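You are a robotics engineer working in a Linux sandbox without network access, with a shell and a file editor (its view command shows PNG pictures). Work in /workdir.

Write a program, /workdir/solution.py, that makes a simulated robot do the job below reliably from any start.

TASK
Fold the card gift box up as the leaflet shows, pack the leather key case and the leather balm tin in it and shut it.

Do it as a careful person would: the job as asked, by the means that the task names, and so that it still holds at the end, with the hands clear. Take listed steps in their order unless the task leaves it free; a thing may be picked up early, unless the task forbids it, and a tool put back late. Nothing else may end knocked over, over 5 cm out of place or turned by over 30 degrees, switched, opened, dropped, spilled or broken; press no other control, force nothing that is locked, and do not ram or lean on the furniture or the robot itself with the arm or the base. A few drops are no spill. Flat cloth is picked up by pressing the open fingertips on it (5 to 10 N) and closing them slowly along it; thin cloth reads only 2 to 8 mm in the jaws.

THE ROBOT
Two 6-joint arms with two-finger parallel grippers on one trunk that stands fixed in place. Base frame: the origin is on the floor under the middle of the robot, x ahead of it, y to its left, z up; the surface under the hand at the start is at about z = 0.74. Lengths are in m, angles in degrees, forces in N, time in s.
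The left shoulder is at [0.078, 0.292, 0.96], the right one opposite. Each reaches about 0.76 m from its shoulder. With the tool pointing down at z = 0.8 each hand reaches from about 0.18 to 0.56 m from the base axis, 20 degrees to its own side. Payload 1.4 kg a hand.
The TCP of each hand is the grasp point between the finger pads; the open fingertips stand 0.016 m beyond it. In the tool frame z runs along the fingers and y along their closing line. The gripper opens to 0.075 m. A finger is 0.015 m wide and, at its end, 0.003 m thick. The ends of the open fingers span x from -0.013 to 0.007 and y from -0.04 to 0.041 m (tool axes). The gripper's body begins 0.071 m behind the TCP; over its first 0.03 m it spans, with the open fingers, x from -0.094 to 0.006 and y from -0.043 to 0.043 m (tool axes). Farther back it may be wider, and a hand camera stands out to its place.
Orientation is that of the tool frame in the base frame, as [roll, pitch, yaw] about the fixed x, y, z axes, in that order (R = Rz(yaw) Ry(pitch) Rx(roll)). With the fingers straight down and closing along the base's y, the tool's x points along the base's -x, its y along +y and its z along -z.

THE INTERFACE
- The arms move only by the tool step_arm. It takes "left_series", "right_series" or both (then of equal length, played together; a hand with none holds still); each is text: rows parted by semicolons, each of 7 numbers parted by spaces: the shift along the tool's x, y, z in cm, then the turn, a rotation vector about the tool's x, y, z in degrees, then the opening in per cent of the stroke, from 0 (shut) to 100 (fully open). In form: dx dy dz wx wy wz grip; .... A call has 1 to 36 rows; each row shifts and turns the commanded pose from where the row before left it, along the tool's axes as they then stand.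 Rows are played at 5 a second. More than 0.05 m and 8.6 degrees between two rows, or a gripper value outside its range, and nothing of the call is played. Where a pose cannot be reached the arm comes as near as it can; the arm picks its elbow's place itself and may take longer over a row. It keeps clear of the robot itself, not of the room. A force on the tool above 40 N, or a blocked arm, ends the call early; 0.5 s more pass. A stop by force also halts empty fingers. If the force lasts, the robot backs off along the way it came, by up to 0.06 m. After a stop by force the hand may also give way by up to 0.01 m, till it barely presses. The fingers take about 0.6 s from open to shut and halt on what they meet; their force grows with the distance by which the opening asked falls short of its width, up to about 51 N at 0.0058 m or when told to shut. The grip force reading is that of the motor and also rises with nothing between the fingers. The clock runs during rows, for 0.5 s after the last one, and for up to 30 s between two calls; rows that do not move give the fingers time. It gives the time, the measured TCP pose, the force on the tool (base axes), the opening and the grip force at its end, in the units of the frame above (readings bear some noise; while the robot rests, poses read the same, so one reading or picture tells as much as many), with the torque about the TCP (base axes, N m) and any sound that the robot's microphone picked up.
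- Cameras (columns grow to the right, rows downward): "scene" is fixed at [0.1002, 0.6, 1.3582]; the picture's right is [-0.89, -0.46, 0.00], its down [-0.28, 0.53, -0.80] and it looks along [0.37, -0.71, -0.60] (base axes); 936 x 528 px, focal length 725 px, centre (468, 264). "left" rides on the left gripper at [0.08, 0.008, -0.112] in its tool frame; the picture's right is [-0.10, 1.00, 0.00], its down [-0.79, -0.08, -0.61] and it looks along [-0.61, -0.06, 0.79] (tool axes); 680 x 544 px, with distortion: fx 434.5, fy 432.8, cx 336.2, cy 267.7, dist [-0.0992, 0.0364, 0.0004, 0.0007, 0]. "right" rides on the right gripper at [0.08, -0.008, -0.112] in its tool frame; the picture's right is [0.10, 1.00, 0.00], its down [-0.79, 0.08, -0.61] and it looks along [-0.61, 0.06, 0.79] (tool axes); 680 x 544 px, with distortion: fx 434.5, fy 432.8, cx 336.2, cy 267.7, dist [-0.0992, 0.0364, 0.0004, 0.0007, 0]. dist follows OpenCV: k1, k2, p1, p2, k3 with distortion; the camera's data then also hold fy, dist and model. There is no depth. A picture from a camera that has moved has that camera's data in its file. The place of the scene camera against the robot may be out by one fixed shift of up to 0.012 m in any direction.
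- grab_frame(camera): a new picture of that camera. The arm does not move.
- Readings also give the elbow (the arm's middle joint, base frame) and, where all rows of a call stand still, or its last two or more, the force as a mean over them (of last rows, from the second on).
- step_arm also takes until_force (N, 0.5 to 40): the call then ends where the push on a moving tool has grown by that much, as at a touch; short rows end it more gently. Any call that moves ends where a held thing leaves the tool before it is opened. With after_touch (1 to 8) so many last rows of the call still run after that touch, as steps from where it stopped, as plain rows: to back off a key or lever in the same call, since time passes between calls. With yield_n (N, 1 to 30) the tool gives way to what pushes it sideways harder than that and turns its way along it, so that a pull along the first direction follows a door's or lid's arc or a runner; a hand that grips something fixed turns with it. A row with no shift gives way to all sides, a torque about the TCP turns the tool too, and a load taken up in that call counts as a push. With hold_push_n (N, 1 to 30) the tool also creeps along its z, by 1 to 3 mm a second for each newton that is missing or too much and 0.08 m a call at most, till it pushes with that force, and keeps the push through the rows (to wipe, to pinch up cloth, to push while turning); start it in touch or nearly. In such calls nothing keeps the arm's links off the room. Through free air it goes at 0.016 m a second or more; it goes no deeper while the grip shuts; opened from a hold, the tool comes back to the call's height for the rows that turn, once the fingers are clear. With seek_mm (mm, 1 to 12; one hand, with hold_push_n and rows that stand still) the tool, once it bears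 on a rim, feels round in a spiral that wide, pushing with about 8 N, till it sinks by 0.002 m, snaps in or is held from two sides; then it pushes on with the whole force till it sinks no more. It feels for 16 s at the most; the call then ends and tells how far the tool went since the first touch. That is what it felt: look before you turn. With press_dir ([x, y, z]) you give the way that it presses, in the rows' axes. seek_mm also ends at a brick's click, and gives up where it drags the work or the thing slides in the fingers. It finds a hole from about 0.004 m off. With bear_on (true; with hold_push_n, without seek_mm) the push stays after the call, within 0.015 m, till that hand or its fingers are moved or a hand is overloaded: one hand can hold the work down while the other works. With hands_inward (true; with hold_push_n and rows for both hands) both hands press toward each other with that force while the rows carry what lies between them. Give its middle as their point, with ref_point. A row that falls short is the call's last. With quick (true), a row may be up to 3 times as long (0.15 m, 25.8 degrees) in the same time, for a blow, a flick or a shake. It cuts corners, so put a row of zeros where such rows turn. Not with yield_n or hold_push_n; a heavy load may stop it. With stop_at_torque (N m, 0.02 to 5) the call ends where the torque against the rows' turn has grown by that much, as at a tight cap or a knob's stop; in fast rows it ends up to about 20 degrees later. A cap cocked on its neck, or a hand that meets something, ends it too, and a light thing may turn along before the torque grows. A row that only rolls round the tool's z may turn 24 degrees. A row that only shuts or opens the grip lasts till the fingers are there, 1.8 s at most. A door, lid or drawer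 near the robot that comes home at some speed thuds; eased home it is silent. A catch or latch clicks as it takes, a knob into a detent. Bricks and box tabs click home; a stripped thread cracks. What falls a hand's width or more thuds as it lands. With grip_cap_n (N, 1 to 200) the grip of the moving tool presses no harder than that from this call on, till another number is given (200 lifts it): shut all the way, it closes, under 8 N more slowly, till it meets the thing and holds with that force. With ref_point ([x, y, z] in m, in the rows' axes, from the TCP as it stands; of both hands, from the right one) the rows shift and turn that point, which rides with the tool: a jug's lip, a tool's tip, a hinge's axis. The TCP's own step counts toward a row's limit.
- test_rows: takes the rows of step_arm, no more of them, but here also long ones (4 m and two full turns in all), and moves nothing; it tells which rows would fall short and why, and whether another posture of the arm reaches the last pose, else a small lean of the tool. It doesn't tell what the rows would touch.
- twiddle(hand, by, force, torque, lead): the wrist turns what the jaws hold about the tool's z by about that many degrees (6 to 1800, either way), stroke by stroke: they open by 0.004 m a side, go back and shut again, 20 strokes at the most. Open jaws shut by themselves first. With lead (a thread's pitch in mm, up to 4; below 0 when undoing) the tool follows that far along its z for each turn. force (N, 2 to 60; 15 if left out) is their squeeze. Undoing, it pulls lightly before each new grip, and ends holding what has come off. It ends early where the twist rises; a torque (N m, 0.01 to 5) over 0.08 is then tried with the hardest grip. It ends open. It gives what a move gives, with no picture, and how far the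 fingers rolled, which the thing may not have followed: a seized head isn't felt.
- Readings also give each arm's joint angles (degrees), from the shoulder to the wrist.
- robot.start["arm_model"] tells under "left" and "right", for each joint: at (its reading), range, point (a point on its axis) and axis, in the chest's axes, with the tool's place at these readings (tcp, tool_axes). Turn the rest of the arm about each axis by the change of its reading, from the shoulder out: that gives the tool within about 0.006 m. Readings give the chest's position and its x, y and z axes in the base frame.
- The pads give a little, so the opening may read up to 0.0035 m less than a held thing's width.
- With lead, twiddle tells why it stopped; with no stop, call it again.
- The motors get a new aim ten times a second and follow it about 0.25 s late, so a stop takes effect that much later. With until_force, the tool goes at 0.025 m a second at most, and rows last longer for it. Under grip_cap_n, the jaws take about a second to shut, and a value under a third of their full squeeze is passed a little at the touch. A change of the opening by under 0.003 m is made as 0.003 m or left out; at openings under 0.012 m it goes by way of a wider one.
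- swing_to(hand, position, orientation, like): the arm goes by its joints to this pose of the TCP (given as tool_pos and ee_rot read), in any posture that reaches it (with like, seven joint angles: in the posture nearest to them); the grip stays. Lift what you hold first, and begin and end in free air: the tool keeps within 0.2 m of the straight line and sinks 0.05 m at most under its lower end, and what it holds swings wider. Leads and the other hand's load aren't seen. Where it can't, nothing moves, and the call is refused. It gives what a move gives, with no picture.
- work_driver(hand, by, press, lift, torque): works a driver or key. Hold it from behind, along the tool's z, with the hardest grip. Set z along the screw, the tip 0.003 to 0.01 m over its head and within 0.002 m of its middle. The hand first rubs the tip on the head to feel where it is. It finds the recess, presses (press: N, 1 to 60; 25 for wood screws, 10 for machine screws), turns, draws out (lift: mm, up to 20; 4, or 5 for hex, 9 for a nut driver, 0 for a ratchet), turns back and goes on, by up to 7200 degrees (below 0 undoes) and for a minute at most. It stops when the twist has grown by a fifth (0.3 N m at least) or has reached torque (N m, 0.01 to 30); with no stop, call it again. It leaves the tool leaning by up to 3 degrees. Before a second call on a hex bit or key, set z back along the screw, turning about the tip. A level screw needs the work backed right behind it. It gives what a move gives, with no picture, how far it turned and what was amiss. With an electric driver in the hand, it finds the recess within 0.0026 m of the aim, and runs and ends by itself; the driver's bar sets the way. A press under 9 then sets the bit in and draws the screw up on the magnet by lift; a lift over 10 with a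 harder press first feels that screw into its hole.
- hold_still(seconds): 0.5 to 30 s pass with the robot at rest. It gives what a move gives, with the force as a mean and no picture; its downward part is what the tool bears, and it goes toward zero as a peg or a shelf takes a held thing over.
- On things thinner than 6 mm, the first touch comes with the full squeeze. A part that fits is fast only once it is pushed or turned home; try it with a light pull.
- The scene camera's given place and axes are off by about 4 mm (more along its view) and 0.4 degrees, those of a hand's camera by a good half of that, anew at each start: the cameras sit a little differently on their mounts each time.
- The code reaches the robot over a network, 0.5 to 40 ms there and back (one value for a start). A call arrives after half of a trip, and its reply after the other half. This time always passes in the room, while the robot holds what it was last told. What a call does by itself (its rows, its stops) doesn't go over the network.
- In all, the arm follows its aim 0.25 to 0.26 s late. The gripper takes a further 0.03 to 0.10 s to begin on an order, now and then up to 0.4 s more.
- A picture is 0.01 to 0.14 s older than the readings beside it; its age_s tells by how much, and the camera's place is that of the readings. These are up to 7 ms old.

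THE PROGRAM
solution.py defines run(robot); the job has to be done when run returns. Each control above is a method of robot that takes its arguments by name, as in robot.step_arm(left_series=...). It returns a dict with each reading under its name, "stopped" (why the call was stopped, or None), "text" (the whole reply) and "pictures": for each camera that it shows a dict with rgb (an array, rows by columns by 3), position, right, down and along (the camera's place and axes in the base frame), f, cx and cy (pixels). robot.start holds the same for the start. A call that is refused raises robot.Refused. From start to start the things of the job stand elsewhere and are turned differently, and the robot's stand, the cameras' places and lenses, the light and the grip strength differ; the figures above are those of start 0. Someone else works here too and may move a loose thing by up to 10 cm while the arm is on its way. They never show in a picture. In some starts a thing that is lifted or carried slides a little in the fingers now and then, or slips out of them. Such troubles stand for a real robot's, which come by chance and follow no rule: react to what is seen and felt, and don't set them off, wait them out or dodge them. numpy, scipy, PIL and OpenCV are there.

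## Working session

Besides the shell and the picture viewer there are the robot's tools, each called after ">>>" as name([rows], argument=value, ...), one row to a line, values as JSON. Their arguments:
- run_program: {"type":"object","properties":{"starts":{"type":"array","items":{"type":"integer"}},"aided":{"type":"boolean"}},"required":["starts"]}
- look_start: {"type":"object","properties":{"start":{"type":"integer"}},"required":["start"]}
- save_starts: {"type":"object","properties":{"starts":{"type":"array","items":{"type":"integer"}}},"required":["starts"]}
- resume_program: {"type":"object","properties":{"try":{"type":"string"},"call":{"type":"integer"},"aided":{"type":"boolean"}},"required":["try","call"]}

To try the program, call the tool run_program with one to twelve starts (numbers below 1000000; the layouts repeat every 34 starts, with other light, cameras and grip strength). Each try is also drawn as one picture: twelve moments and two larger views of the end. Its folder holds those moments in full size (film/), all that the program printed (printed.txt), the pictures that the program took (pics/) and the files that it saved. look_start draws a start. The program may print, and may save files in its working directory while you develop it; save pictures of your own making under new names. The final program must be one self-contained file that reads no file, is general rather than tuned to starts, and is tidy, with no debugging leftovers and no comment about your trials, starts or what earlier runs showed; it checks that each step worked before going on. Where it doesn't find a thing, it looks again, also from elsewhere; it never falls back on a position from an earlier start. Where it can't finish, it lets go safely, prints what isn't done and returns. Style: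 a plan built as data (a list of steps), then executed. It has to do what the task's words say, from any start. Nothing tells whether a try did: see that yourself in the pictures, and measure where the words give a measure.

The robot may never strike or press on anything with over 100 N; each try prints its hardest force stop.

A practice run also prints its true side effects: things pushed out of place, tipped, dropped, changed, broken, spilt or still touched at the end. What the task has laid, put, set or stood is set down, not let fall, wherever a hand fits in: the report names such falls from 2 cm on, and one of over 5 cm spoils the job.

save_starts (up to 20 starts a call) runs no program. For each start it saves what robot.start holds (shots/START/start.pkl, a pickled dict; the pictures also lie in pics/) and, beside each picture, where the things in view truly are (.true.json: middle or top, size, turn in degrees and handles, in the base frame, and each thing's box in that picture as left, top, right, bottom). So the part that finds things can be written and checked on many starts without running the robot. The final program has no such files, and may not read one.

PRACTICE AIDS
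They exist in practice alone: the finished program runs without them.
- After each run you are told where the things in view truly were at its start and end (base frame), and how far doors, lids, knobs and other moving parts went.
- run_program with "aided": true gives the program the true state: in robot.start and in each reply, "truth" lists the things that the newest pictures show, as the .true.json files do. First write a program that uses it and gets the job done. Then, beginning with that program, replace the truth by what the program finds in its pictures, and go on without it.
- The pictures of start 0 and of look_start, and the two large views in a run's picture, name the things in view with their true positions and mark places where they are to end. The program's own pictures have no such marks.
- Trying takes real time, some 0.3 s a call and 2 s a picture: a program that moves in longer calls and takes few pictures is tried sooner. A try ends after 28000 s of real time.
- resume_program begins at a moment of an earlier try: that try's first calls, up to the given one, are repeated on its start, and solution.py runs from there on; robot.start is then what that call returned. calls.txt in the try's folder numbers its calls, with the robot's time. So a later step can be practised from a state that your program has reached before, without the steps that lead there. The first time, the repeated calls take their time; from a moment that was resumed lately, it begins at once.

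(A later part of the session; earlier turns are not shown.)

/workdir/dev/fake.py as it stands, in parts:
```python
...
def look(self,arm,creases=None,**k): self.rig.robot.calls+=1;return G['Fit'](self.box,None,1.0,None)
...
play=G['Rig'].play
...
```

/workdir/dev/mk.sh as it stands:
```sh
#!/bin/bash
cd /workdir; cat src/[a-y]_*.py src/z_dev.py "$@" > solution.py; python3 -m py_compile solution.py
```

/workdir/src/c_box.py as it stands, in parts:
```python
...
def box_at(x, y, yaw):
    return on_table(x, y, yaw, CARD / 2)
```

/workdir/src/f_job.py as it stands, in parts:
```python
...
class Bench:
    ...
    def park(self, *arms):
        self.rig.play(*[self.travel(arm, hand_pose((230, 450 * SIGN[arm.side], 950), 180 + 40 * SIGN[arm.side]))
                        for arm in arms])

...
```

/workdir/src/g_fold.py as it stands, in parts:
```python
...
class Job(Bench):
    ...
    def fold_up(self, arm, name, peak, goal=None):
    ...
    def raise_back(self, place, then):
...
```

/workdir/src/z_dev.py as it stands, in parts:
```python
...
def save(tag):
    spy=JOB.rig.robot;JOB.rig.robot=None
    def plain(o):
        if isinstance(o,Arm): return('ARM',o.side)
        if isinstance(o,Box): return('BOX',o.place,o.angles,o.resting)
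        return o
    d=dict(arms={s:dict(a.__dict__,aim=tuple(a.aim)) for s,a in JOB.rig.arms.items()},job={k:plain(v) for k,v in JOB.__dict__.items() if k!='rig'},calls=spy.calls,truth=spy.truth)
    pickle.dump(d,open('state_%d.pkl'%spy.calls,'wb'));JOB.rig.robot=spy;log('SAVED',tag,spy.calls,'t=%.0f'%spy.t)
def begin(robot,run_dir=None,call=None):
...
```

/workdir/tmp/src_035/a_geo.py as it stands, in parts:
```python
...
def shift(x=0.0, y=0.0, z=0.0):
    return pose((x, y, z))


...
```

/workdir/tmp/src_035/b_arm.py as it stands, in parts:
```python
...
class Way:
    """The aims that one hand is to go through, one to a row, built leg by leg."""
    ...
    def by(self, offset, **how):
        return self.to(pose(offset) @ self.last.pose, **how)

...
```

```bash
cd /workdir && cat src/g_fold.py
```

```text
# ---------------------------------------------------------------- how a hand meets the card

KEPT = 0.595            # a crease keeps this share of the angle at which it is held
SQUEEZE = 200           # the grip cap that sets no limit
THINGS = {'key case': (100.0, 48.0, 20.0), 'balm tin': (52.0, 52.0, 21.0)}
FOLD_TOP = np.array([0, -62.0, 52.6])       # the top of the double front wall


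def length_of(name):
    """How far a panel stands out from its crease."""
    return ((np.array(PANELS[name].outline) - PANELS[name].hinge) @ PANELS[name].out).max()


def steps(start, end, step):
    return np.linspace(start, end, int(abs(end - start) / step) + 2)[1:]


def ways_across(dips, alongs=(0,)):
    """Ways to set the fingers across a crease: the hand's heading and dip, and the place along the crease."""
    return [(heading, dip, along) for dip in dips for along in alongs for heading in (0, 180)]


def at_crease(frame, how, roll, out, up):
    """The hand with its fingers across a crease, rolled about it; up counts from the card's top."""
    heading, dip, along = how
    return (frame @ shift(along, out, up + CARD / 2 + 5 * sin(abs(dip))) @ turn(X, roll)
            @ hand_pose((0, 0, 0), heading, dip))


def by_faces(frame, how, angle, grip=25.0):
    """The hand that holds a panel by its faces, with the fingertips at grip from the crease."""
    heading, dip, along = how
    return frame @ turn(X, angle - 90) @ hand_pose((along, 0, grip), heading, dip)


def by_wall(box, name, how):
    """The hand that holds a side or the double front wall from above."""
    if name == 'front':
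        return by_faces(box.crease(name) @ shift(y=-3.5), how, 90, 16)
    return by_faces(box.crease(name), how, box.angles[name], 30)


def bending(frame, how, angle, grip, length):
    """Pose and gap of the hand that bends a panel over; far over, the fingers part and the upper one presses on."""
    lean = min(angle - 90, 50)
    gap = CARD + (length - grip + 5) * sin(angle - 90 - lean)
    T = frame @ turn(X, angle) @ shift(how[2], grip, -CARD / 2) @ turn(X, lean - angle) @ shift(y=-gap / 2)
    return T @ hand_pose((0, 0, 0), *how[:2]), gap if angle > 140 else 0.0


def by_top_edge(box, name, how, angle, lift=0.0):
    """The hand that holds an upright ear from above."""
    heading, dip = how[:2]
    frame = box.crease(name)
    up = np.sign(frame[2, 0])
    return frame @ turn(X, angle) @ shift(up * (4 + lift), 40) @ turn(Y, 90 * up) @ hand_pose((0, 0, 0), 90 + heading, dip)


def standing(point, how, lift=0.0):
    """The hand with its shut fingers standing on a point."""
    return hand_pose(point + (lift + 5 * sin(abs(how[1]))) * Z, *how)


def lifting(box, name, how, angle, off=0.0):
    """The hand whose shut fingers lift the front or back wall from below, near the end of what hangs on it."""
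    reach, off = {'front': 93.5, 'back': 195}[name], off + 18 * sin(max(50 - angle, 0))
    return at_crease(box.crease(name), how, -50, reach * cos(angle) + (off + 3) * sin(angle) + 3 * cos(angle),
                     max(reach * sin(angle) - off * cos(angle) - CARD, -1))


def rolling(box, how, front, over, off=0.0):
    """Pose, gap and push of the hand whose upper finger raises the front wall and rolls its upper part over.

    The lower finger then backs the front wall from outside.
    """
    frame = box.crease('front')
    panel = box.bent({'front': front, 'top': over / 2, 'inner': over / 2}).panels()['inner']
    touch = (0, -np.interp(over, (20, 90, 115, 150), (160, 156, 159, 171)),
             -CARD / 2 - off - 18 * sin(max(50 - front - over, 0)))
    _, out, up = carry(inv(frame) @ panel, touch)
    lean = np.interp(front + over, (20, 90, 150, 180, 210, 240), (50, 40, 38, 26, 14, 0))
    out, up = out + np.interp(over, (60, 120), (3, 0)), up - CARD / 2
    gap = np.clip((np.interp(over, (60, 90), (8, 2)) - out) / cos(lean), 0, 50) if over > 60 else 45.0
    T = at_crease(frame, how, -lean, out + gap / 2 * cos(lean), up - gap / 2 * sin(lean))
    push = panel[:3, 2] * np.interp(over, (15, 40), (2, 6))
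    return T, gap, push * (1, 1, 0) * np.interp(over, (70, 100), (1, 0)) + Z * min(push[2], np.interp(over, (90, 120), (9, -2)))


def on_lid(box, how, swung, off=0.0):
    """The hand whose shut fingers push the lid from behind, when it has swung so far from flat."""
    lid = box.bent({'back': min(swung, 90), 'lid': max(swung - 90, 0)}).panels()['lid']
    _, out, up = carry(inv(box.crease('back')) @ lid, (0, 208, -CARD - off))
    return at_crease(box.crease('back'), how, -np.interp(swung, (50, 90, 150, 180), (55, 45, 18, 5)), out, up - CARD / 2)


def over_front(box, how, inward=0.0, above=0.0):
    """The hand that leans out over the front wall, its shut fingers on or over the wall's top."""
    return at_crease(box.crease('front'), how, -35, -4.5 - inward, FOLD_TOP[2] + above)


def bases_between(start, goal):
    """The poses of the base on the way from one lie of the box to another."""
    middle, crease = (0, 50, 0), np.array([0, 66.5, -CARD / 2])
    spin, tilt = wrap(yaw_of(goal.place) - yaw_of(start.place)), goal.tilt - start.tilt
    run = carry(goal.place, middle) - carry(start.place, middle)
    return [pose(run * share) @ turn(Z, spin * share, carry(start.place, middle)) @ start.place
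            @ turn(X, -start.tilt - tilt * share, crease)
            for share in steps(0, 1, 1 / max(norm(run) / 18, abs(spin) / 5, abs(tilt) / 5, 2))]


# ---------------------------------------------------------------- the job

class Job(Bench):

    def stances(self, arm, point, dips=(0, 12, 24, 36)):
        home = bearing(*(shoulder(arm.side) - point)[:2])
        return [(home + by, dip) for dip in dips for by in (0, 30, -30, 60, -60, 90, -90)]

    def carry_box(self, arm, goal):
        """Slides and tips the box, which the hand holds, till it lies as goal does."""
        way, held = Way(arm), inv(self.box.panels()['base']) @ arm.aim.pose
        for base in bases_between(self.box, goal):
            way.add(base @ held, push=-1.5 * Z if goal.tilt == self.box.tilt else 0 * Z)
        self.rig.play(way.wait(2))
        self.box = goal
        note('carried', arm)

    def take_wall(self, arm, name, how):
        T = by_wall(self.box, name, how)
        self.rig.play(self.travel(arm, T @ shift(z=-60), 50).to(T, step=14).to(gap=0, rows=4), grip_cap_n=SQUEEZE)
        note('took wall', arm)

    def let_go(self, arm, back=60.0):
        self.rig.play(Way(arm).to(push=0 * Z, rows=2).wait(3, 45).to(arm.aim.pose @ shift(z=-back)).wait(1, STROKE))

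    def move_box(self, goal, walls=('side+', 'side-')):
        """Takes the box by an upright wall and slides it to goal."""
        def poses(option):
            return [by_wall(box, option[0], option[1]) for box in (self.box, goal)]

        options = [(wall, how) for how in ways_across((0, 12, -12, 24)) for wall in walls]
        for arm in (self.left, self.right):
            try:
                option = self.choose(arm, options, poses, enough=25)
                break
            except Failure:
                continue
        self.park(self.other(arm))
        self.take_wall(arm, *option)
        self.carry_box(arm, goal)
        self.let_go(arm)

    def hold(self, arm, spots, beside, force=16.0, dips=(0, 12, 24, 36)):
        """Pins the card to the table with a fingertip, clear of the poses that the other hand will take."""
        options = [(*carry(self.box.place, (*spot, CARD / 2)), *how) for spot in spots
                   for how in self.stances(arm, carry(self.box.place, (*spot, 0)), dips)]
        chosen = self.choose(arm, options, lambda option: [standing(np.array(option[:3]), option[3:])], beside)
        point, how = np.array(chosen[:3]), chosen[3:]
        self.rig.play(self.travel(arm, standing(point, how, 8), 0))
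        self.rig.settle(arm, within=2)
        self.rig.play(Way(arm).to(standing(point, how), rows=2).to(push=-force * Z, rows=3))
        note('holding', arm)

    def crease_grip(self, arm, name, peak, goal=None):
        frame, length = self.box.crease(name), length_of(name)
        later = (goal or self.box).crease(name)

        def poses(how):
            return [at_crease(frame, how, 0, length - 33, 0), at_crease(frame, how, 40, 15, 18),
                    by_faces(frame, how, 90), by_faces(later, how, 90), bending(later, how, peak, 25, length)[0]]

        alongs = (0, 25, -25) if name.startswith('side') else (0,) if name.startswith('wing') else (0, 30, -30)
        return self.choose(arm, ways_across((10, 0, 20, -10, 30, -20), alongs), poses)

    def prise(self, arm, name, how):
        """Pins the parent with one finger and rolls the panel's edge up with the other, so that it stays raised."""
        frame, length = self.box.crease(name), length_of(name)
        down, inward, span = -frame[:3, 2], -frame[:3, 1], length * cos(self.box.angles[name])

        def rolled(roll, gap, back, lift=0.0):
            T = at_crease(frame, how, roll, -back + (gap / 2 + 1) * cos(roll), (gap / 2 + 1) * sin(roll) + lift)
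            pinned = carry(frame, (how[2], -back + 12 * (roll < 0), 0)) - T[:3, 3]
            push = 26 * down + 2 * inward
            return T, np.r_[push, np.cross(pinned, push)]

        back = min(STROKE - 10 - span, 16)
        wide = back + span + 10
        self.rig.play(Way(arm).to(rolled(-2.3, wide, back, 25)[0], wide).to(rolled(-2.3, wide, back, 6)[0], step=8))
        self.rig.settle(arm)
        T, push = rolled(-2.3, wide, back)
        self.rig.play(Way(arm).to(T, step=4).to(push=push, rows=3).wait(2))
        T, push = rolled(-2.3, back + span, back)
        self.rig.play(Way(arm).to(T, 0, push, rows=3).wait(3), grip_cap_n=13)
        note('pinched', arm)
        back = np.clip(arm.gap - span, 1, 22)
        for r0, r1 in ((-2.3, 10), (10, 20), (20, 30), (30, 40)):
            way = Way(arm)
            for roll in steps(r0, r1, 5.5):
                gap = back * cos(roll) + np.sqrt(length**2 - (back * sin(roll))**2)
                T, push = rolled(roll, gap, back)
                way.add(T, 0, push)
            self.rig.play(way.wait(1), carry_on=True)
            self.view(arm)
            note('roll%d' % r1, arm)
        self.rig.rest(2)
        way = Way(arm).wait(1, min(arm.gap + 15, STROKE))
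        for roll in steps(40, 0, 7):
            T, push = rolled(roll, length + 14, 1)
            way.add(T, length + 14, push * 0.6)
        self.rig.play(way.wait(1), grip_cap_n=SQUEEZE)
        self.view(arm)
        note('unrolled', arm)
        return self.stand_up(arm, name, how, 24.0)

    def stand_up(self, arm, name, how, angle):
        """With one finger in the crease, shuts the fingers on a raised panel, which stands it upright.

        Returns how far from the crease they then hold it.
        """
        frame, length = self.box.crease(name), length_of(name)
        depth, way = length * sin(angle), Way(arm)
        for bent in steps(angle - 5, 90, 6):
            climbed = max(length - depth / sin(min(bent, max(angle, 50))), 0)
            gap = (length - climbed) * cos(bent)
            way.add(at_crease(frame, how, 0, climbed * cos(bent) + gap / 2, climbed * sin(bent)), max(gap - 5, 0),
                    -10 * frame[:3, 2])
        self.rig.play(way.to(gap=0, rows=2).to(push=-3 * frame[:3, 2], rows=2), carry_on=True)
        note('gripped', arm)
        if not 1.0 < arm.gap < 6.5:
            return None
        grip = np.clip(carry(inv(frame), arm.pose[:3, 3])[2], 6, length - 8)
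        self.rig.play(Way(arm).to(by_faces(frame, how, 90, grip), rows=2))
        self.box.angles[name] = 90.0
        return grip

    def overbend(self, arm, name, how, grip, peak):
        """Holds a panel so far over that it springs back to where it is wanted."""
        frame, length, rest = self.box.crease(name), length_of(name), KEPT * peak
        way = Way(arm)
        for bent in steps(90, peak + 3, 6):
            way.add(*bending(frame, how, bent, grip, length), -6 * frame[:3, 2])
        self.rig.play(way.wait(2), carry_on=True)
        self.view(arm)
        note('bent', arm)
        self.rig.rest(5)
        way = Way(arm)
        for bent in steps(peak + 3, rest, 6):
            way.add(*bending(frame, how, bent, grip, length), -2 * frame[:3, 2])
        self.rig.play(way.wait(1).to(gap=40, push=(0, 0, 0), rows=3).to(by_faces(frame, how, rest, 85)), carry_on=True)
        self.box.angles[name] = rest
        note('released', arm)

    def fold_up(self, arm, name, peak, goal=None):
        how = self.crease_grip(arm, name, peak, goal and self.box.at(goal))
        for _ in range(3):
            self.rig.play(self.travel(arm, at_crease(self.box.crease(name), how, 0, 15, 75), STROKE).wait(1),
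                          grip_cap_n=SQUEEZE)
            self.look(arm, {name: 20})
            grip = self.prise(arm, name, how)
            if grip:
                break
        if goal is not None:
            self.carry_box(arm, self.box.at(goal))
        self.overbend(arm, name, how, grip, peak)
        self.look(arm, {name: 15})

    def raise_wall(self, holder, lifted, arm, name, how, peak):
        """One hand lifts the box so that the other gets under a flat wall, then holds it down while that is raised."""
        down, outward = holder.aim.pose, self.box.crease(name)[:3, 1]
        T = lifting(self.box, name, how, 0)
        self.rig.play(Way(holder).to(lifted, push=0 * Z, step=15, swivel=4), self.travel(arm, pose(35 * outward + 8 * Z) @ T, 0))
        self.rig.settle(arm, within=1.5)
        self.view(arm)
        note('lifted', holder, arm)
        self.rig.play(Way(arm).to(pose(28 * outward) @ T, push=-1 * Z, rows=2).to(T, step=8).wait(1))
        self.rig.play(Way(holder).to(down, step=12, swivel=3).to(push=-14 * Z, rows=3).wait(1))
        note('under', holder, arm)
        way = Way(arm)
        for angle in steps(8, peak + 7, 6):
            way.add(lifting(self.box, name, how, angle), push=0 * Z)
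        self.rig.play(way.wait(1), carry_on=True)
        self.view(arm)
        note('raised', holder, arm)
        self.rig.rest(4)
        way, rest = Way(arm), 0.56 * peak
        for angle in steps(peak + 7, rest, 8):
            way.add(lifting(self.box, name, how, angle, 22 * (peak + 7 - angle) / (peak + 7 - rest)))
        self.rig.play(way.by(45 * outward))
        self.box.angles[name] = rest

    def raise_back(self, place, then):
        L, R = self.left, self.right
        goal = self.box.at(place)
        tipped = goal.bent({'back': 52}).at(then, 'back')
        how = self.choose(R, ways_across((0, 10, -10, 20)),
                          lambda how: [lifting(goal, 'back', how, angle) for angle in (0, 50, 97)])
        tilt = place @ turn(X, 12, np.array([0, -68, -CARD / 2])) @ inv(place)
        held = self.choose(L, ways_across((0, 12, -12, 24), (0, 30, -30)), lambda how: [
            by_wall(box, 'front', how) for box in (self.box, goal, goal.at(tilt @ place), tipped)])
        self.take_wall(L, 'front', held)
        self.carry_box(L, goal)
        self.raise_wall(L, shift(z=6) @ tilt @ L.aim.pose, R, 'back', how, 90)
        self.park(R)
        self.look(L, {'back': 15})
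        self.carry_box(L, self.box.at(then, 'back'))
        self.let_go(L)

    def ear_grip(self, arm, name):
        def poses(how):
            return [by_top_edge(self.box, name, how, angle) for angle in (0, 50, 100, 155)]

        how = self.choose(arm, ways_across((0, 10, -10, 20, -20, 30)), poses)
        return how, poses(how)

    def turn_ear(self, arm, name, how, peak=152.0):
        angle, rest = self.box.angles[name], KEPT * peak
        self.rig.play(self.travel(arm, by_top_edge(self.box, name, how, angle, 45), 36))
        self.rig.settle(arm)
        self.rig.play(Way(arm).to(by_top_edge(self.box, name, how, angle), step=12).to(gap=0, rows=4))
        note('ear', arm)
        way = Way(arm)
        for bent in steps(angle, peak, 8):
            way.add(by_top_edge(self.box, name, how, bent))
        self.rig.play(way.wait(2))
        note('turned', arm)
        self.rig.rest(5)
        way = Way(arm)
        for bent in steps(peak, rest, 8):
            way.add(by_top_edge(self.box, name, how, bent))
        self.rig.play(way.to(gap=30, rows=3).to(by_top_edge(self.box, name, how, rest, 70), step=15))
        self.box.angles[name] = rest
        note('released', arm)

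    def thing_grips(self, name):
        yaw = yaw_of(self.things[name])
        askew = (0, 15, -15, 25, -25) if name == 'key case' else (0, 30, -30, 60, -60, 90)
        return [(yaw + flip + by, dip, roll) for dip in (0, 15, -15, 30, -25, 40) for roll in (0, 8, -8)
                for by in askew for flip in (0, 180)]

    def put_aside(self, name, goal):
        """Takes a thing between the fingers and slides it over the table."""
        arm, start = self.left, self.things[name]

        def at(place, how, lift=0.0):
            heading, dip, roll = how
            return (pose(place[:3, 3]) @ turn(Z, wrap(yaw_of(place) - yaw_of(start)))
                    @ hand_pose((0, 0, 5 + 5 * sin(abs(dip)) + 35 * sin(abs(roll)) + lift), heading, dip, roll))

        how = self.choose(arm, self.thing_grips(name), lambda how: [at(start, how), at(goal, how)])
        self.rig.play(self.travel(arm, at(start, how, 35), STROKE))
        self.rig.settle(arm, within=1.5)
        self.rig.play(Way(arm).to(at(start, how), step=10).to(gap=0, rows=6), grip_cap_n=20)
        note('took', arm)
        self.rig.play(Way(arm).to(at(goal, how), step=20).wait(2))
        self.rig.play(Way(arm).to(gap=STROKE, rows=3).by(50 * Z), grip_cap_n=SQUEEZE)
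        self.things[name] = goal
```

```bash
cd /workdir && for f in x1 x3 x6 x7; do echo "## $f"; cat dev/$f.py; done; cat dev/fake.py dev/load.py dev/util.py; cat runs/035_start9/log.txt
```

```text
## x1
def crease(j,arm,name,peak,goal=None):
    how=j.crease_grip(arm,name,peak+4,goal)
    for _ in range(4):
        j.rig.play(j.travel(arm,at_crease(j.box.crease(name),how,0,15,75),STROKE).wait(1),grip_cap_n=SQUEEZE);j.look(arm,{name:20})
        grip=j.prise(arm,name,how)
        if grip: break
    if goal is not None: j.carry_box(arm,goal)
    j.overbend(arm,name,how,grip,peak);j.look(arm,{name:15})
def ears(j,arm,kind,spots):
    G={n:j.ear_grip(arm,n) for n in(kind+'+',kind+'-')}
    j.rig.play(j.travel(arm,by_top_edge(j.box,kind+'+',G[kind+'+'][0],40,70),STROKE).wait(1));j.look(arm,{'side+':5,'side-':5},spread=(15,5))
    j.hold(j.other(arm),spots,[T for _,P in G.values() for T in P])
    for n in G:
        j.turn_ear(arm,n,G[n][0]);j.rig.play(Way(arm).wait(2,STROKE));j.look(arm,{n:15,'side+':5,'side-':5})
def experiment(robot):
    j=begin(robot,'019_start9',37);L,R=j.left,j.right;j.table_x=250;j.true_things()
    j.put_aside('balm tin',on_table(360,380,yaw_of(j.things['balm tin'])));j.put_aside('key case',on_table(460,370,yaw_of(j.things['key case'])))
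    j.park(L);save('aside')
    crease(j,R,'side+',146,box_at(400,-20,150));crease(j,R,'side-',146)
    save('sides')
    j.move_box(box_at(400,50,175));j.park(R)
    ears(j,L,'front ear',[(0,180),(0,225),(0,140)]);save('front ears')
    j.move_box(box_at(400,-50,190));j.park(L)
    ears(j,R,'back ear',[(0,-150),(0,-165)]);save('back ears')
## x3
def pin(j,arm,spot,how,force):
    point=carry(j.box.place,(*spot,CARD/2));how=(yaw_of(j.box.place)+how[0],*how[1:])
    j.rig.play(j.travel(arm,standing(point,how)@shift(z=-75),0).to(standing(point,how,8),step=20))
    j.rig.settle(arm,within=2)
    j.rig.play(Way(arm).to(standing(point,how),rows=2).to(push=-force*Z,rows=3));note('holding',arm)
def experiment(robot):
    j=begin(robot,'023_start9',139);L,R=j.left,j.right
    j.rig.play(Way(L).to(push=0*Z,rows=2).by(70*Z));j.park(L)
    goal=box_at(405,-30,180);g=lambda place,h:by_faces(Box(place).crease('side-'),h,j.box.angles['side-'],30)
    h=j.choose(R,[(hd,d,0) for d in(0,12,-12,24) for hd in(0,180)],lambda h:[g(j.box.place,h),g(goal,h),pose(50*Z)@g(goal,h)],[rolling(Box(goal),(180,0,50),75,10)[0]])
    T=g(j.box.place,h);j.rig.play(j.travel(R,T@shift(z=-40),50).to(T,step=14).to(gap=0,rows=4));j.carry_box(R,goal)
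    how=j.choose(L,[(hd,d,50) for d in(0,10,20,-10) for hd in(180,0)],lambda how:[rolling(j.box,how,f,0)[0] for f in(0,40,75)])
    T=rolling(j.box,how,0,0)[0];out=-j.box.place[:3,1]
    j.rig.play(Way(R).by(50*Z,push=0*Z,step=15),j.travel(L,pose(25*out+8*Z)@T,0));j.rig.settle(L);note('lifted',L,R);j.view(L)
    j.rig.play(Way(L).to(pose(20*out)@T,push=-1*Z,rows=2).to(T,step=8).wait(1));note('under',L,R)
    j.rig.play(Way(R).by(-50*Z,step=12).to(push=-14*Z,rows=3).wait(1));note('down',L,R)
    for a0,a1 in((8,25),(25,50),(50,75)):
        w=Way(L)
        for a in steps(a0,a1,6): w.add(*rolling(j.box,how,a,10))
        j.rig.play(w.wait(1));note('raise',L,R)
    j.rig.rest(3)
    w=Way(L)
    for a in steps(75,40,8): w.add(rolling(j.box,how,a,0,(75-a)*.5)[0],push=0*Z)
    j.rig.play(w);note('released',L,R)
    j.rig.play(Way(R).to(gap=40,push=0*Z,rows=3).to(R.aim.pose@shift(z=-60)).wait(1,STROKE))
    j.look(R,{'front':15})
    save('front raised')
    pin(j,R,(0,44),(90,42),26)
    how=j.choose(L,[(hd,d,0) for d in(10,0,20,-10) for hd in(180,0)],lambda how:[rolling(j.box,how,*a)[0] for a in((40,0),(90,0),(90,60),(90,120),(90,180))],[R.pose])
    f0=j.box.angles['front'];j.how=how
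    j.rig.play(Way(L).to(*rolling(j.box,how,f0,0,18)[:2]).to(rolling(j.box,how,f0,0)[0],step=8));w=Way(L)
    for a in steps(f0,90,7): w.add(*rolling(j.box,how,a,5))
    j.rig.play(w.wait(1));note('pushed',L,R);o=5
    for o1 in(30,60,90,120,150,165,180):
        w=Way(L)
        for a in steps(o,o1,7): w.add(*rolling(j.box,how,90,a))
        j.rig.play(w.wait(1));note('roll%d'%o1,L);o=o1
    j.rig.play(Way(L).to(gap=0,rows=5));note('squeezed',L,R);save('squeezed')
    j.rig.play(Way(L).to(push=0*Z,rows=2).to(gap=40,rows=3).by(80*Z),Way(R).wait(5).to(push=0*Z,rows=3).to(R.aim.pose@shift(z=-80)));note('free',L,R)
    j.look(L,{'front':5,'top':5,'inner':5});save('front')
## x6
def pin(j,arm,spot,how,force):
    point=carry(j.box.place,(*spot,CARD/2));how=(yaw_of(j.box.place)+how[0],*how[1:])
    j.rig.play(j.travel(arm,standing(point,how)@shift(z=-75),0).to(standing(point,how,8),step=20))
    j.rig.settle(arm,within=2)
    j.rig.play(Way(arm).to(standing(point,how),rows=2).to(push=-force*Z,rows=3));note('holding',arm)
def experiment(robot):
    j=begin(robot,'029_start9',156);L,R=j.left,j.right
    pin(j,R,(0,44),(90,42),26)
    how=j.choose(L,[(hd,d,0) for d in(10,0,20,-10) for hd in(180,0)],lambda how:[rolling(j.box,how,*a)[0] for a in((40,0),(90,0),(90,60),(90,120),(90,150))],[R.pose])
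    f0=j.box.angles['front'];j.how=how
    j.rig.play(Way(L).to(*rolling(j.box,how,f0,0,18)[:2]).to(rolling(j.box,how,f0,0)[0],step=8));w=Way(L)
    for a in steps(f0,90,7): w.add(*rolling(j.box,how,a,5))
    j.rig.play(w.wait(1));note('pushed',L,R);o=5
    for o1 in(90,120,135,150):
        w=Way(L)
        for a in steps(o,o1,6): w.add(*rolling(j.box,how,90,a))
        j.rig.play(w.wait(1),carry_on=True);note('roll%d'%o1,L,R);o=o1
    save('rolled');fr=j.box.crease('front')
    low=lambda gap:at_crease(fr,how,0,2-gap/2,3)
    j.rig.play(Way(L).to(low(36),36,-1*Z,rows=3).wait(1),carry_on=True);note('low',L,R)
    for g in(30,24,18,12,6,0):
        j.rig.play(Way(L).to(low(max(g,9)),g,rows=2).wait(1),carry_on=True);note('squeeze%d'%g,L)
    j.rig.rest(3);save('squeezed')
    j.rig.play(Way(L).to(push=0*Z,rows=2).to(gap=40,rows=3).by(90*Z),Way(R).wait(5).to(push=0*Z,rows=3).to(R.aim.pose@shift(z=-80)));note('free',L,R)
    j.box=j.box.bent({'front':90,'top':90,'inner':90})
    j.look(L,{'front':5,'top':5,'inner':5});save('front')
## x7
def experiment(robot):
    j=begin(robot,'030_start9',172);L,R=j.left,j.right;how=j.how
    fr=j.box.crease('front');low=lambda gap,up=3,al=0:at_crease(fr,(how[0],how[1],al),0,2-gap/2,up)
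    j.rig.play(Way(L).to(low(9,10),0,-4*Z,rows=3).wait(2),carry_on=True,grip_cap_n=13);note('cap',L)
    for f in(14,20,25,30):
        j.rig.play(Way(L).to(low(9,0),push=-f*Z,rows=3).wait(2),carry_on=True);note('drag%d'%f,L)
    j.rig.play(Way(L).to(push=0*Z,rows=5).wait(2),carry_on=True,grip_cap_n=200);note('squeezed',L)
    j.rig.play(Way(L).wait(4,30),carry_on=True);note('gap30',L)
    j.rig.play(Way(L).by(70*Z,push=0*Z).wait(2,75));note('up',L);j.view(L)
    T=lambda up:at_crease(fr,(how[0],0,0),0,-4.5,54+up)
    j.rig.play(Way(L).to(T(12),0).wait(3));j.rig.settle(L)
    j.rig.play(Way(L).to(T(0),rows=3))
    for f in(12,28):
        j.rig.play(Way(L).to(push=-f*Z,rows=4).wait(2),carry_on=True);note('press%d'%f,L)
    j.rig.play(Way(L).to(push=0*Z,rows=4).by(40*Z));note('free',L,R)
    j.rig.play(Way(R).to(push=0*Z,rows=3).to(R.aim.pose@shift(z=-70)));note('free',L,R)
    j.box=j.box.bent({'front':90,'top':90,'inner':90});j.look(R,{'front':5,'top':5,'inner':5});save('front')
"""Dry run of solution.py with a kinematic stand-in for the robot: finds crashes and unreachable plans."""
import sys,os,pickle,numpy as np
os.makedirs('/tmp/fake',exist_ok=True);os.chdir('/tmp/fake')
G={};exec(compile(open('/workdir/solution.py').read(),'solution.py','exec'),G)
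from scipy.spatial.transform import Rotation as Rot
class Fake:
    class Refused(Exception): pass
    def __init__(s,n):
        s.start=pickle.load(open(f'/workdir/shots/{n}/start.pkl','rb'));s.T={k:G['read_pose'](s.start,k)@G['shift'](z=-15) for k in('left','right')};s.g=dict(left=75,right=75);s.t=0
    def reply(s):
        r=dict(text='',stopped=None,t=s.t)
        for k,T in s.T.items(): r.update({k+'_tool_pos':T[:3,3]/1000,k+'_ee_rot':Rot.from_matrix(T[:3,:3]).as_euler('xyz',degrees=True),k+'_ft_force':[0,0,0],k+'_finger_gap':max(s.g[k],2.5)/1000})
        return r
    def step_arm(s,**k):
        J=G['JOB']
        for side in s.T:
            if side+'_series' in k:
                rows=k[side+'_series'].split(';');assert len(rows)<=36
                s.g[side]=float(rows[-1].split()[6])*.75;a=J.rig.arms[side];s.T[side]=G['link_poses'](side,a.goal)[-1]@G['shift'](z=-15)
        s.t+=len(rows)*.2+.5;return s.reply()
    def hold_still(s,seconds): s.t+=seconds;return s.reply()
    def grab_frame(s,camera): return dict(s.reply(),pictures=s.start['pictures'])
Dev=G['Dev']
def look(self,arm,creases=None,**k): self.rig.robot.calls+=1;return G['Fit'](self.box,None,1.0,None)
Dev.look=look;G['true_box']=lambda spy:G['JOB'].box
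play=G['Rig'].play
def checked(self,*ways,**o):
    J=G['JOB'];n=max(len(w.aims) for w in ways);worst=(99,);near=(99,)
    for i in range(n):
        P={a.side:a.aim for a in self.arms.values()};P.update({w.arm.side:w.aims[min(i,len(w.aims)-1)] for w in ways if w.aims})
        for w in ways: worst=min(worst,(round(J.room(w.arm,P[w.arm.side].pose,P[w.arm.side].gap)),w.arm.side,i,n))
        if np.linalg.norm((P['left'].pose-P['right'].pose)[:3,3])<400: near=min(near,(round(G['between_arms'](P['left'].pose,P['right'].pose)),i,n))
    if worst[0]<3 or near[0]<0: G['log']('   !!',self.robot.calls,sys._getframe(1).f_code.co_name,worst,near)
    return play(self,*ways,**o)
G['Rig'].play=checked
G['run'](Fake(int(sys.argv[1])))
print(''.join(l for l in open('log.txt') if len(sys.argv)>2 or 'tip[' not in l))
import pickle,json,glob,os,sys,time
for _f in sorted(glob.glob('/workdir/src/[a-y]_*.py')): exec(compile(open(_f).read(),_f,'exec'))
np.set_printoptions(precision=2, suppress=True, linewidth=170)
def loadpic(base):
    p=json.load(open(base+'.json')); p['rgb']=cv2.imread(base+'.png')[:,:,::-1].copy(); return p
def overlay(view,box,camera=None,im=None):
    im=view.rgb[...,::-1].copy() if im is None else im
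    im[(view.hidden>0)&(cv2.erode(view.hidden,np.ones((3,3),np.uint8))==0)]=(255,0,255)
    e=visible_edges(view,box,view.camera if camera is None else camera)
    for p,b in zip(e.pixels,e.bare): cv2.circle(im,tuple(int(round(v*16)) for v in p),14,(0,255,0) if b else (255,80,0),-1,cv2.LINE_AA,4)
    return im
import pickle,json,numpy as np,cv2
def load(i): return pickle.load(open(f'/workdir/shots/{i}/start.pkl','rb'))
def truth(i):
    T={}
    for c in ['scene','left','right']:
        for t in json.load(open(f'/workdir/shots/{i}/pics/000_{c}.true.json'))['things']: T[t['name']]=t
    return T
def loadpic(base):
    p=json.load(open(base+'.json')); p['rgb']=cv2.imread(base+'.png')[:,:,::-1].copy(); return p
def proj(p,X):
    X=np.asarray(X,float)-np.array(p['position'])
    x=X@np.array(p['right']);y=X@np.array(p['down']);z=X@np.array(p['along'])
    x=x/z;y=y/z
    if 'dist' in p:
        k1,k2,p1,p2,k3=p['dist'];r=x*x+y*y;s=1+k1*r+k2*r*r+k3*r**3
        x,y=x*s+2*p1*x*y+p2*(r+2*x*x),y*s+p1*(r+2*y*y)+2*p2*x*y
    return np.stack([p['f']*x+p['cx'],p.get('fy',p['f'])*y+p['cy']],-1)
  173 cap l tip[  1.8 -64.2  18.9] aim[  0.2 -64.   12.4] F[-0.5 -0.1  3.7] g8.6/29 | 402.6 -31.6 179.7 fr=90 to=70 in=110 s+=88 fe+=90 be+=89 s-=88 fe-=90 be-=82 
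  174 drag14 l tip[  1.7 -64.7  15.1] aim[  0.2 -64.    2.4] F[-0.5  0.7 18.8] g8.6/29 | 402.6 -31.6 179.7 fr=90 to=70 in=110 s+=88 fe+=90 be+=89 s-=88 fe-=90 be-=82 
  175 drag20 l tip[  1.9 -64.9  13.7] aim[  0.2 -64.    2.4] F[ 1.3  0.1 23.2] g8.6/29 | 402.6 -31.6 179.7 fr=90 to=71 in=109 s+=88 fe+=90 be+=89 s-=88 fe-=90 be-=82 
  176 drag25 l tip[  3.5 -65.9  11.5] aim[  0.2 -64.    2.4] F[ 1.2 -0.4 28. ] g9.0/29 | 402.6 -31.6 179.7 fr=90 to=73 in=108 s+=88 fe+=90 be+=89 s-=88 fe-=90 be-=82 
  177 drag30 l tip[  5.2 -67.1   6.2] aim[  0.2 -64.    2.4] F[-0.4  0.8 30.4] g9.0/30 | 402.6 -31.6 179.7 fr=90 to=78 in=102 s+=89 fe+=90 be+=89 s-=89 fe-=90 be-=82 
  178 squeezed l tip[  1.6 -64.3  17.1] aim[  0.2 -64.    2.4] F[ 1.5 -0.6  6. ] g9.0/30 | 402.6 -31.6 179.7 fr=90 to=79 in=101 s+=89 fe+=90 be+=89 s-=89 fe-=90 be-=82 
  179 gap30 l tip[  0.2 -63.3   8. ] aim[  0.2 -64.    2.4] F[ 1.4 -0.9  2.8] g29.6/0 | 402.6 -31.6 179.7 fr=90 to=79 in=100 s+=89 fe+=90 be+=89 s-=89 fe-=90 be-=82 
  180 up l tip[  0.4 -65.1  73. ] aim[  0.2 -64.   72.4] F[ 3.3 -2.1 -1. ] g74.9/0 | 402.6 -31.6 179.7 fr=90 to=79 in=100 s+=89 fe+=90 be+=89 s-=89 fe-=90 be-=82 
   TEXT 187 heard: click, click
  187 press12 l tip[  2.4 -64.   51.6] aim[  0.2 -62.   55.5] F[ 0.9 -0.4 11.7] g0.0/34 | 402.8 -31.6 179.8 fr=90 to=81 in=98 s+=89 fe+=90 be+=89 s-=89 fe-=90 be-=82 
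  188 press28 l tip[  4.6 -65.   46.1] aim[  0.2 -62.   55.5] F[-0.7  1.2 25.1] g0.0/34 | 402.8 -31.6 179.8 fr=90 to=89 in=90 s+=89 fe+=90 be+=89 s-=89 fe-=90 be-=82 
  189 free l tip[  0.7 -62.2  98.5] aim[  0.2 -61.8  95.5] F[ 0.9 -0.4 -2.1] g0.0/33 r tip[10.2 47.9 -3.8] aim[ 0.5 44.2  4.8] F[ 0.1  0.8 27.6] g0.0/35 | 402.8 -31.4 179.8 fr=89 to=90 in=89 s+=89 fe+=90 be+=89 s-=89 fe-=90 be-=82 
  190 free l tip[  0.7 -61.9  98.2] aim[  0.2 -61.8  95.5] F[ 0.6 -0.4 -1.8] g0.0/34 r tip[ 0.3 88.5 60.3] aim[ 0.6 91.  56.9] F[-5.8 -0.8 -2.3] g0.0/36 | 402.8 -31.4 179.8 fr=89 to=90 in=89 s+=89 fe+=90 be+=89 s-=89 fe-=90 be-=82 
  191 look r 0.38 400.5 -28.7 180.9 fr=81 to=81 in=89 | true 402.8 -31.4 179.8 fr=89 to=90 in=89
SAVED front 191 t=427
```

View /workdir/start0/pics/000_scene.png

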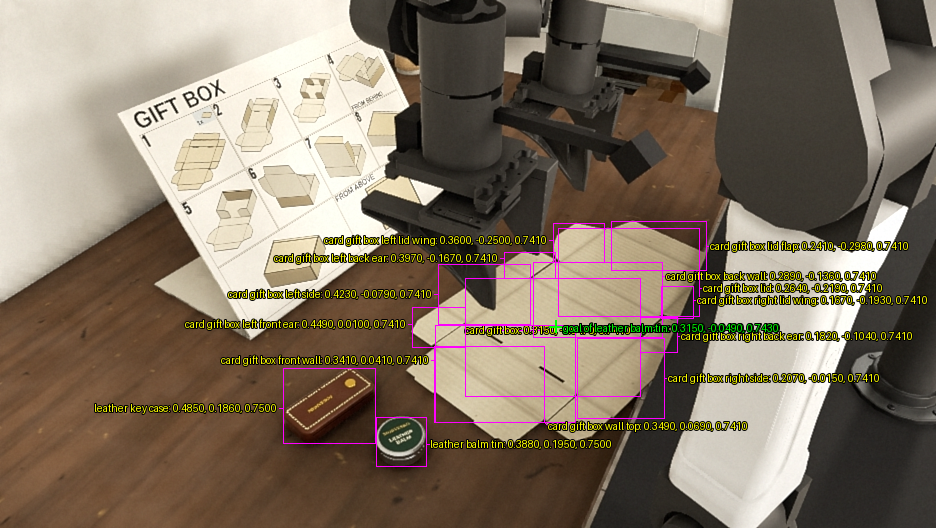

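```bash
cd /workdir && ls -t tmp | head -60; ls runs/035_start9 runs/035_start9/film | head -50
```

```text
reach.py
src_035
z.png
t.py
body.pkl
a.png
p.py
c7.py
c4.py
t2.py
c6.py
c5.py
c3.py
fit.pkl
c2.py
c.py
f.py
k.py
mean.npy
rect.py
b.png
leaf.png
leaf.py
ov2.png
ov1.png
ov0.png
ov.py
runs/035_start9:
calls.txt
film
film.png
log.txt
pics
printed.txt
solution.py
state_191.pkl
views

runs/035_start9/film:
00_398s.png
01_398s.png
02_398s.png
03_420s.png
04_420s.png
05_420s.png
06_420s.png
07_420s.png
08_420s.png
09_427s.png
10_427s.png
11_427s.png
```

View /workdir/tmp/leaf.png

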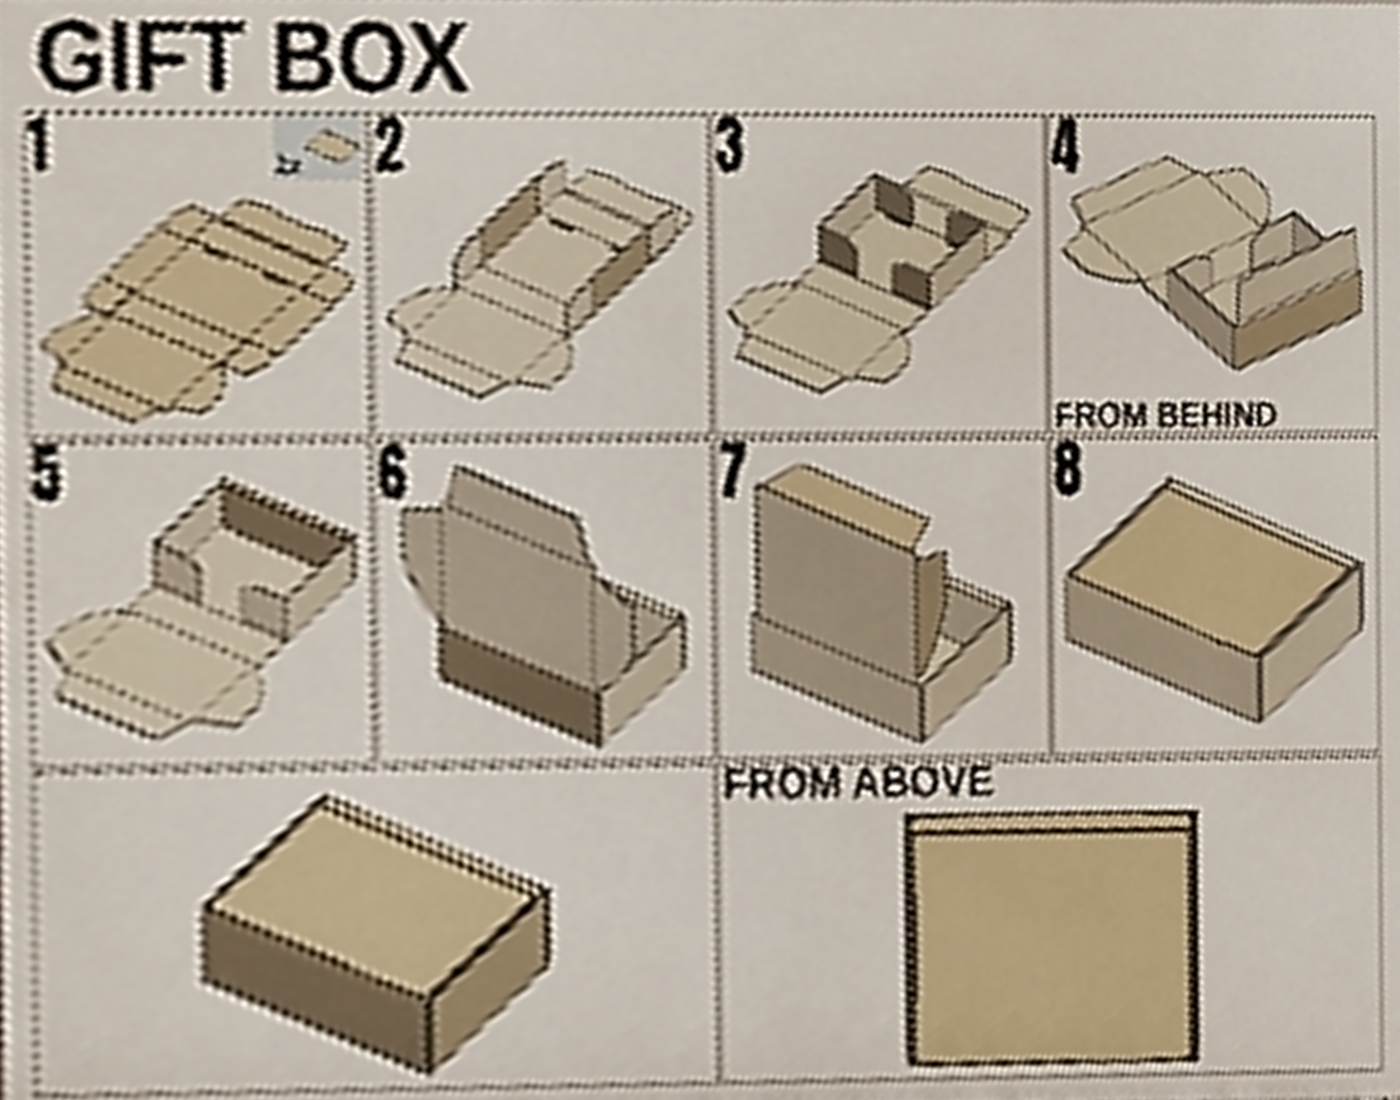

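View /workdir/runs/035_start9/film.png

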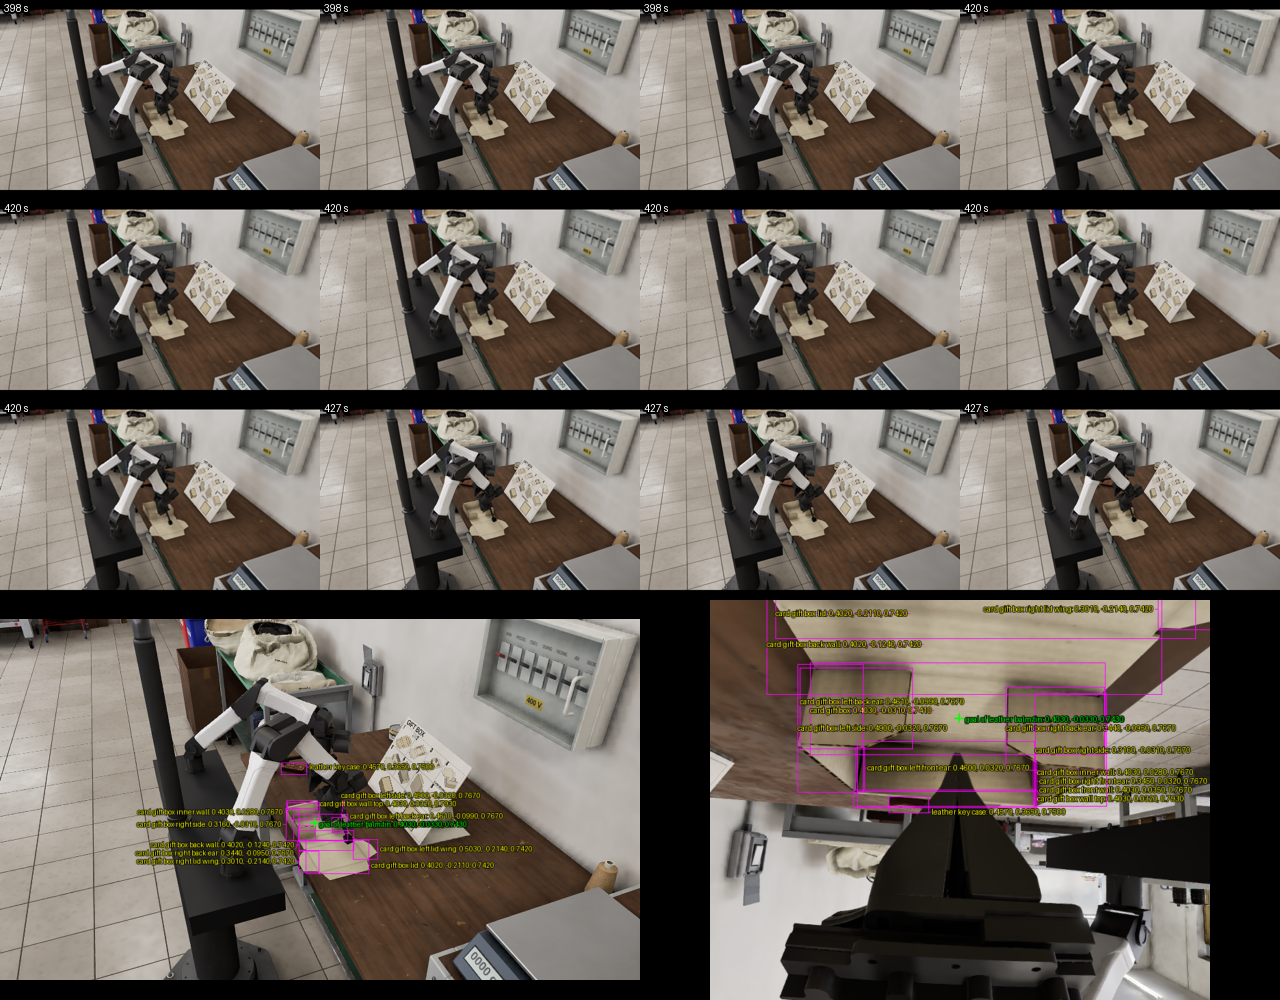

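```bash
cd /workdir && cat > dev/x8.py <<'EOF'
def lid_at(x,y,yaw): return box_at(x,y,yaw)@shift(y=-190)
def experiment(robot):
    j=begin(robot,'035_start9',191);L,R=j.left,j.right
    j.rig.play(Way(R).by(60*Z),Way(L).by(30*Z));j.park(R)
    j.raise_back(box_at(400,-30,180),lid_at(390,-50,165))
    j.rig.play(Way(L).by(30*Z));j.look(L,{'back':15})
    save('tipped')
    j.park(L)
    j.fold_up(R,'wing+',158);save('wing+')
EOF
dev/mk.sh dev/x8.py && sed -i "s/k+'_finger_gap':max(s.g\[k\],2.5)\/1000}/k+'_finger_gap':max(s.g[k],2.5)\/1000,k+'_grip_force':0}/" dev/fake.py && python3 dev/fake.py 9
```

```text
   chose r [0 0 0] room 18
   chose l [180  12   0] room 30
   !! 206 let_go (0, 'left', 6, 8) (99,)
   !! 207 experiment (-6, 'left', 1, 2) (99,)
SAVED tipped 209 t=37
   !! 209 park (-6, 'left', 0, 16) (99,)
   chose r [180  20   0] room 20
SAVED wing+ 233 t=77
```

>>> resume_program(try="035_start9", call=191, aided=true)

```text
start 9: the program ran to its end; ended at 534 s after 74 calls; force stops 0; side effects: order box on the floor; picture: runs/036_start9/film.png
truly, at the start (base frame, m): card gift box middle [0.448, -0.058, 0.741], turned 148.0 degrees; leather key case middle [0.567, 0.209, 0.75], turned -21.0 degrees; card gift box inside top [0.447, -0.059, 0.743], turned 148.0 degrees; leather balm tin middle [0.443, 0.249, 0.75], turned -82.0 degrees; card gift box lid flap middle [0.311, -0.28, 0.741], turned to 0.0 degrees (shut 90.0, open 0.0); card gift box left lid wing middle [0.438, -0.266, 0.741], turned to 0.0 degrees (shut 90.0, open 0.0); card gift box lid middle [0.354, -0.21, 0.741], turned to -0.0 degrees (shut 90.0, open 0.0); card gift box right lid wing middle [0.267, -0.16, 0.741], turned to 0.0 degrees (shut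 90.0, open 0.0); card gift box back wall middle [0.4, -0.136, 0.741], turned to -0.0 degrees (shut 90.0, open 0.0); card gift box left back ear middle [0.495, -0.195, 0.741], turned to 0.0 degrees (shut 90.0, open 0.0); card gift box right back ear middle [0.305, -0.077, 0.741], turned to 0.0 degrees (shut 90.0, open 0.0)
truly, at the end (base frame, m): card gift box middle [0.183, -0.215, 0.037], turned -97.0 degrees; leather key case middle [0.457, 0.365, 0.75], turned -41.0 degrees
truly, parts that move: card gift box lid flap turns from 90 (shut) to 0 (open) degrees: 0 at the start, 0 to 1.2 on the way, 1.1 at the end; card gift box left lid wing turns from 90 (shut) to 0 (open) degrees: 0 at the start, 0 to 0.2 on the way, 0.2 at the end; card gift box lid turns from 90 (shut) to 0 (open) degrees: -0 at the start, -0.1 to 21.9 on the way, 19.1 at the end; card gift box right lid wing turns from 90 (shut) to 0 (open) degrees: 0 at the start, -1.5 to 0.6 on the way, -1.5 at the end; card gift box back wall turns from 90 (shut) to 0 (open) degrees: -0 at the start, -0.8 to 5.7 on the way, 4.9 at the end; card gift box left back ear turns from 90 (shut) to 0 (open) degrees: 0 at the start, 0 to 83 on the way, 82.9 at the end; card gift box right back ear turns from 90 (shut) to 0 (open) degrees: 0 at the start, 0 to 88.7 on the way, 88.1 at the end; card gift box inner wall turns from 90 (shut) to 0 (open) degrees: 110.9 at the start, 89.3 to 110.9 on the way, 90.3 at the end
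```

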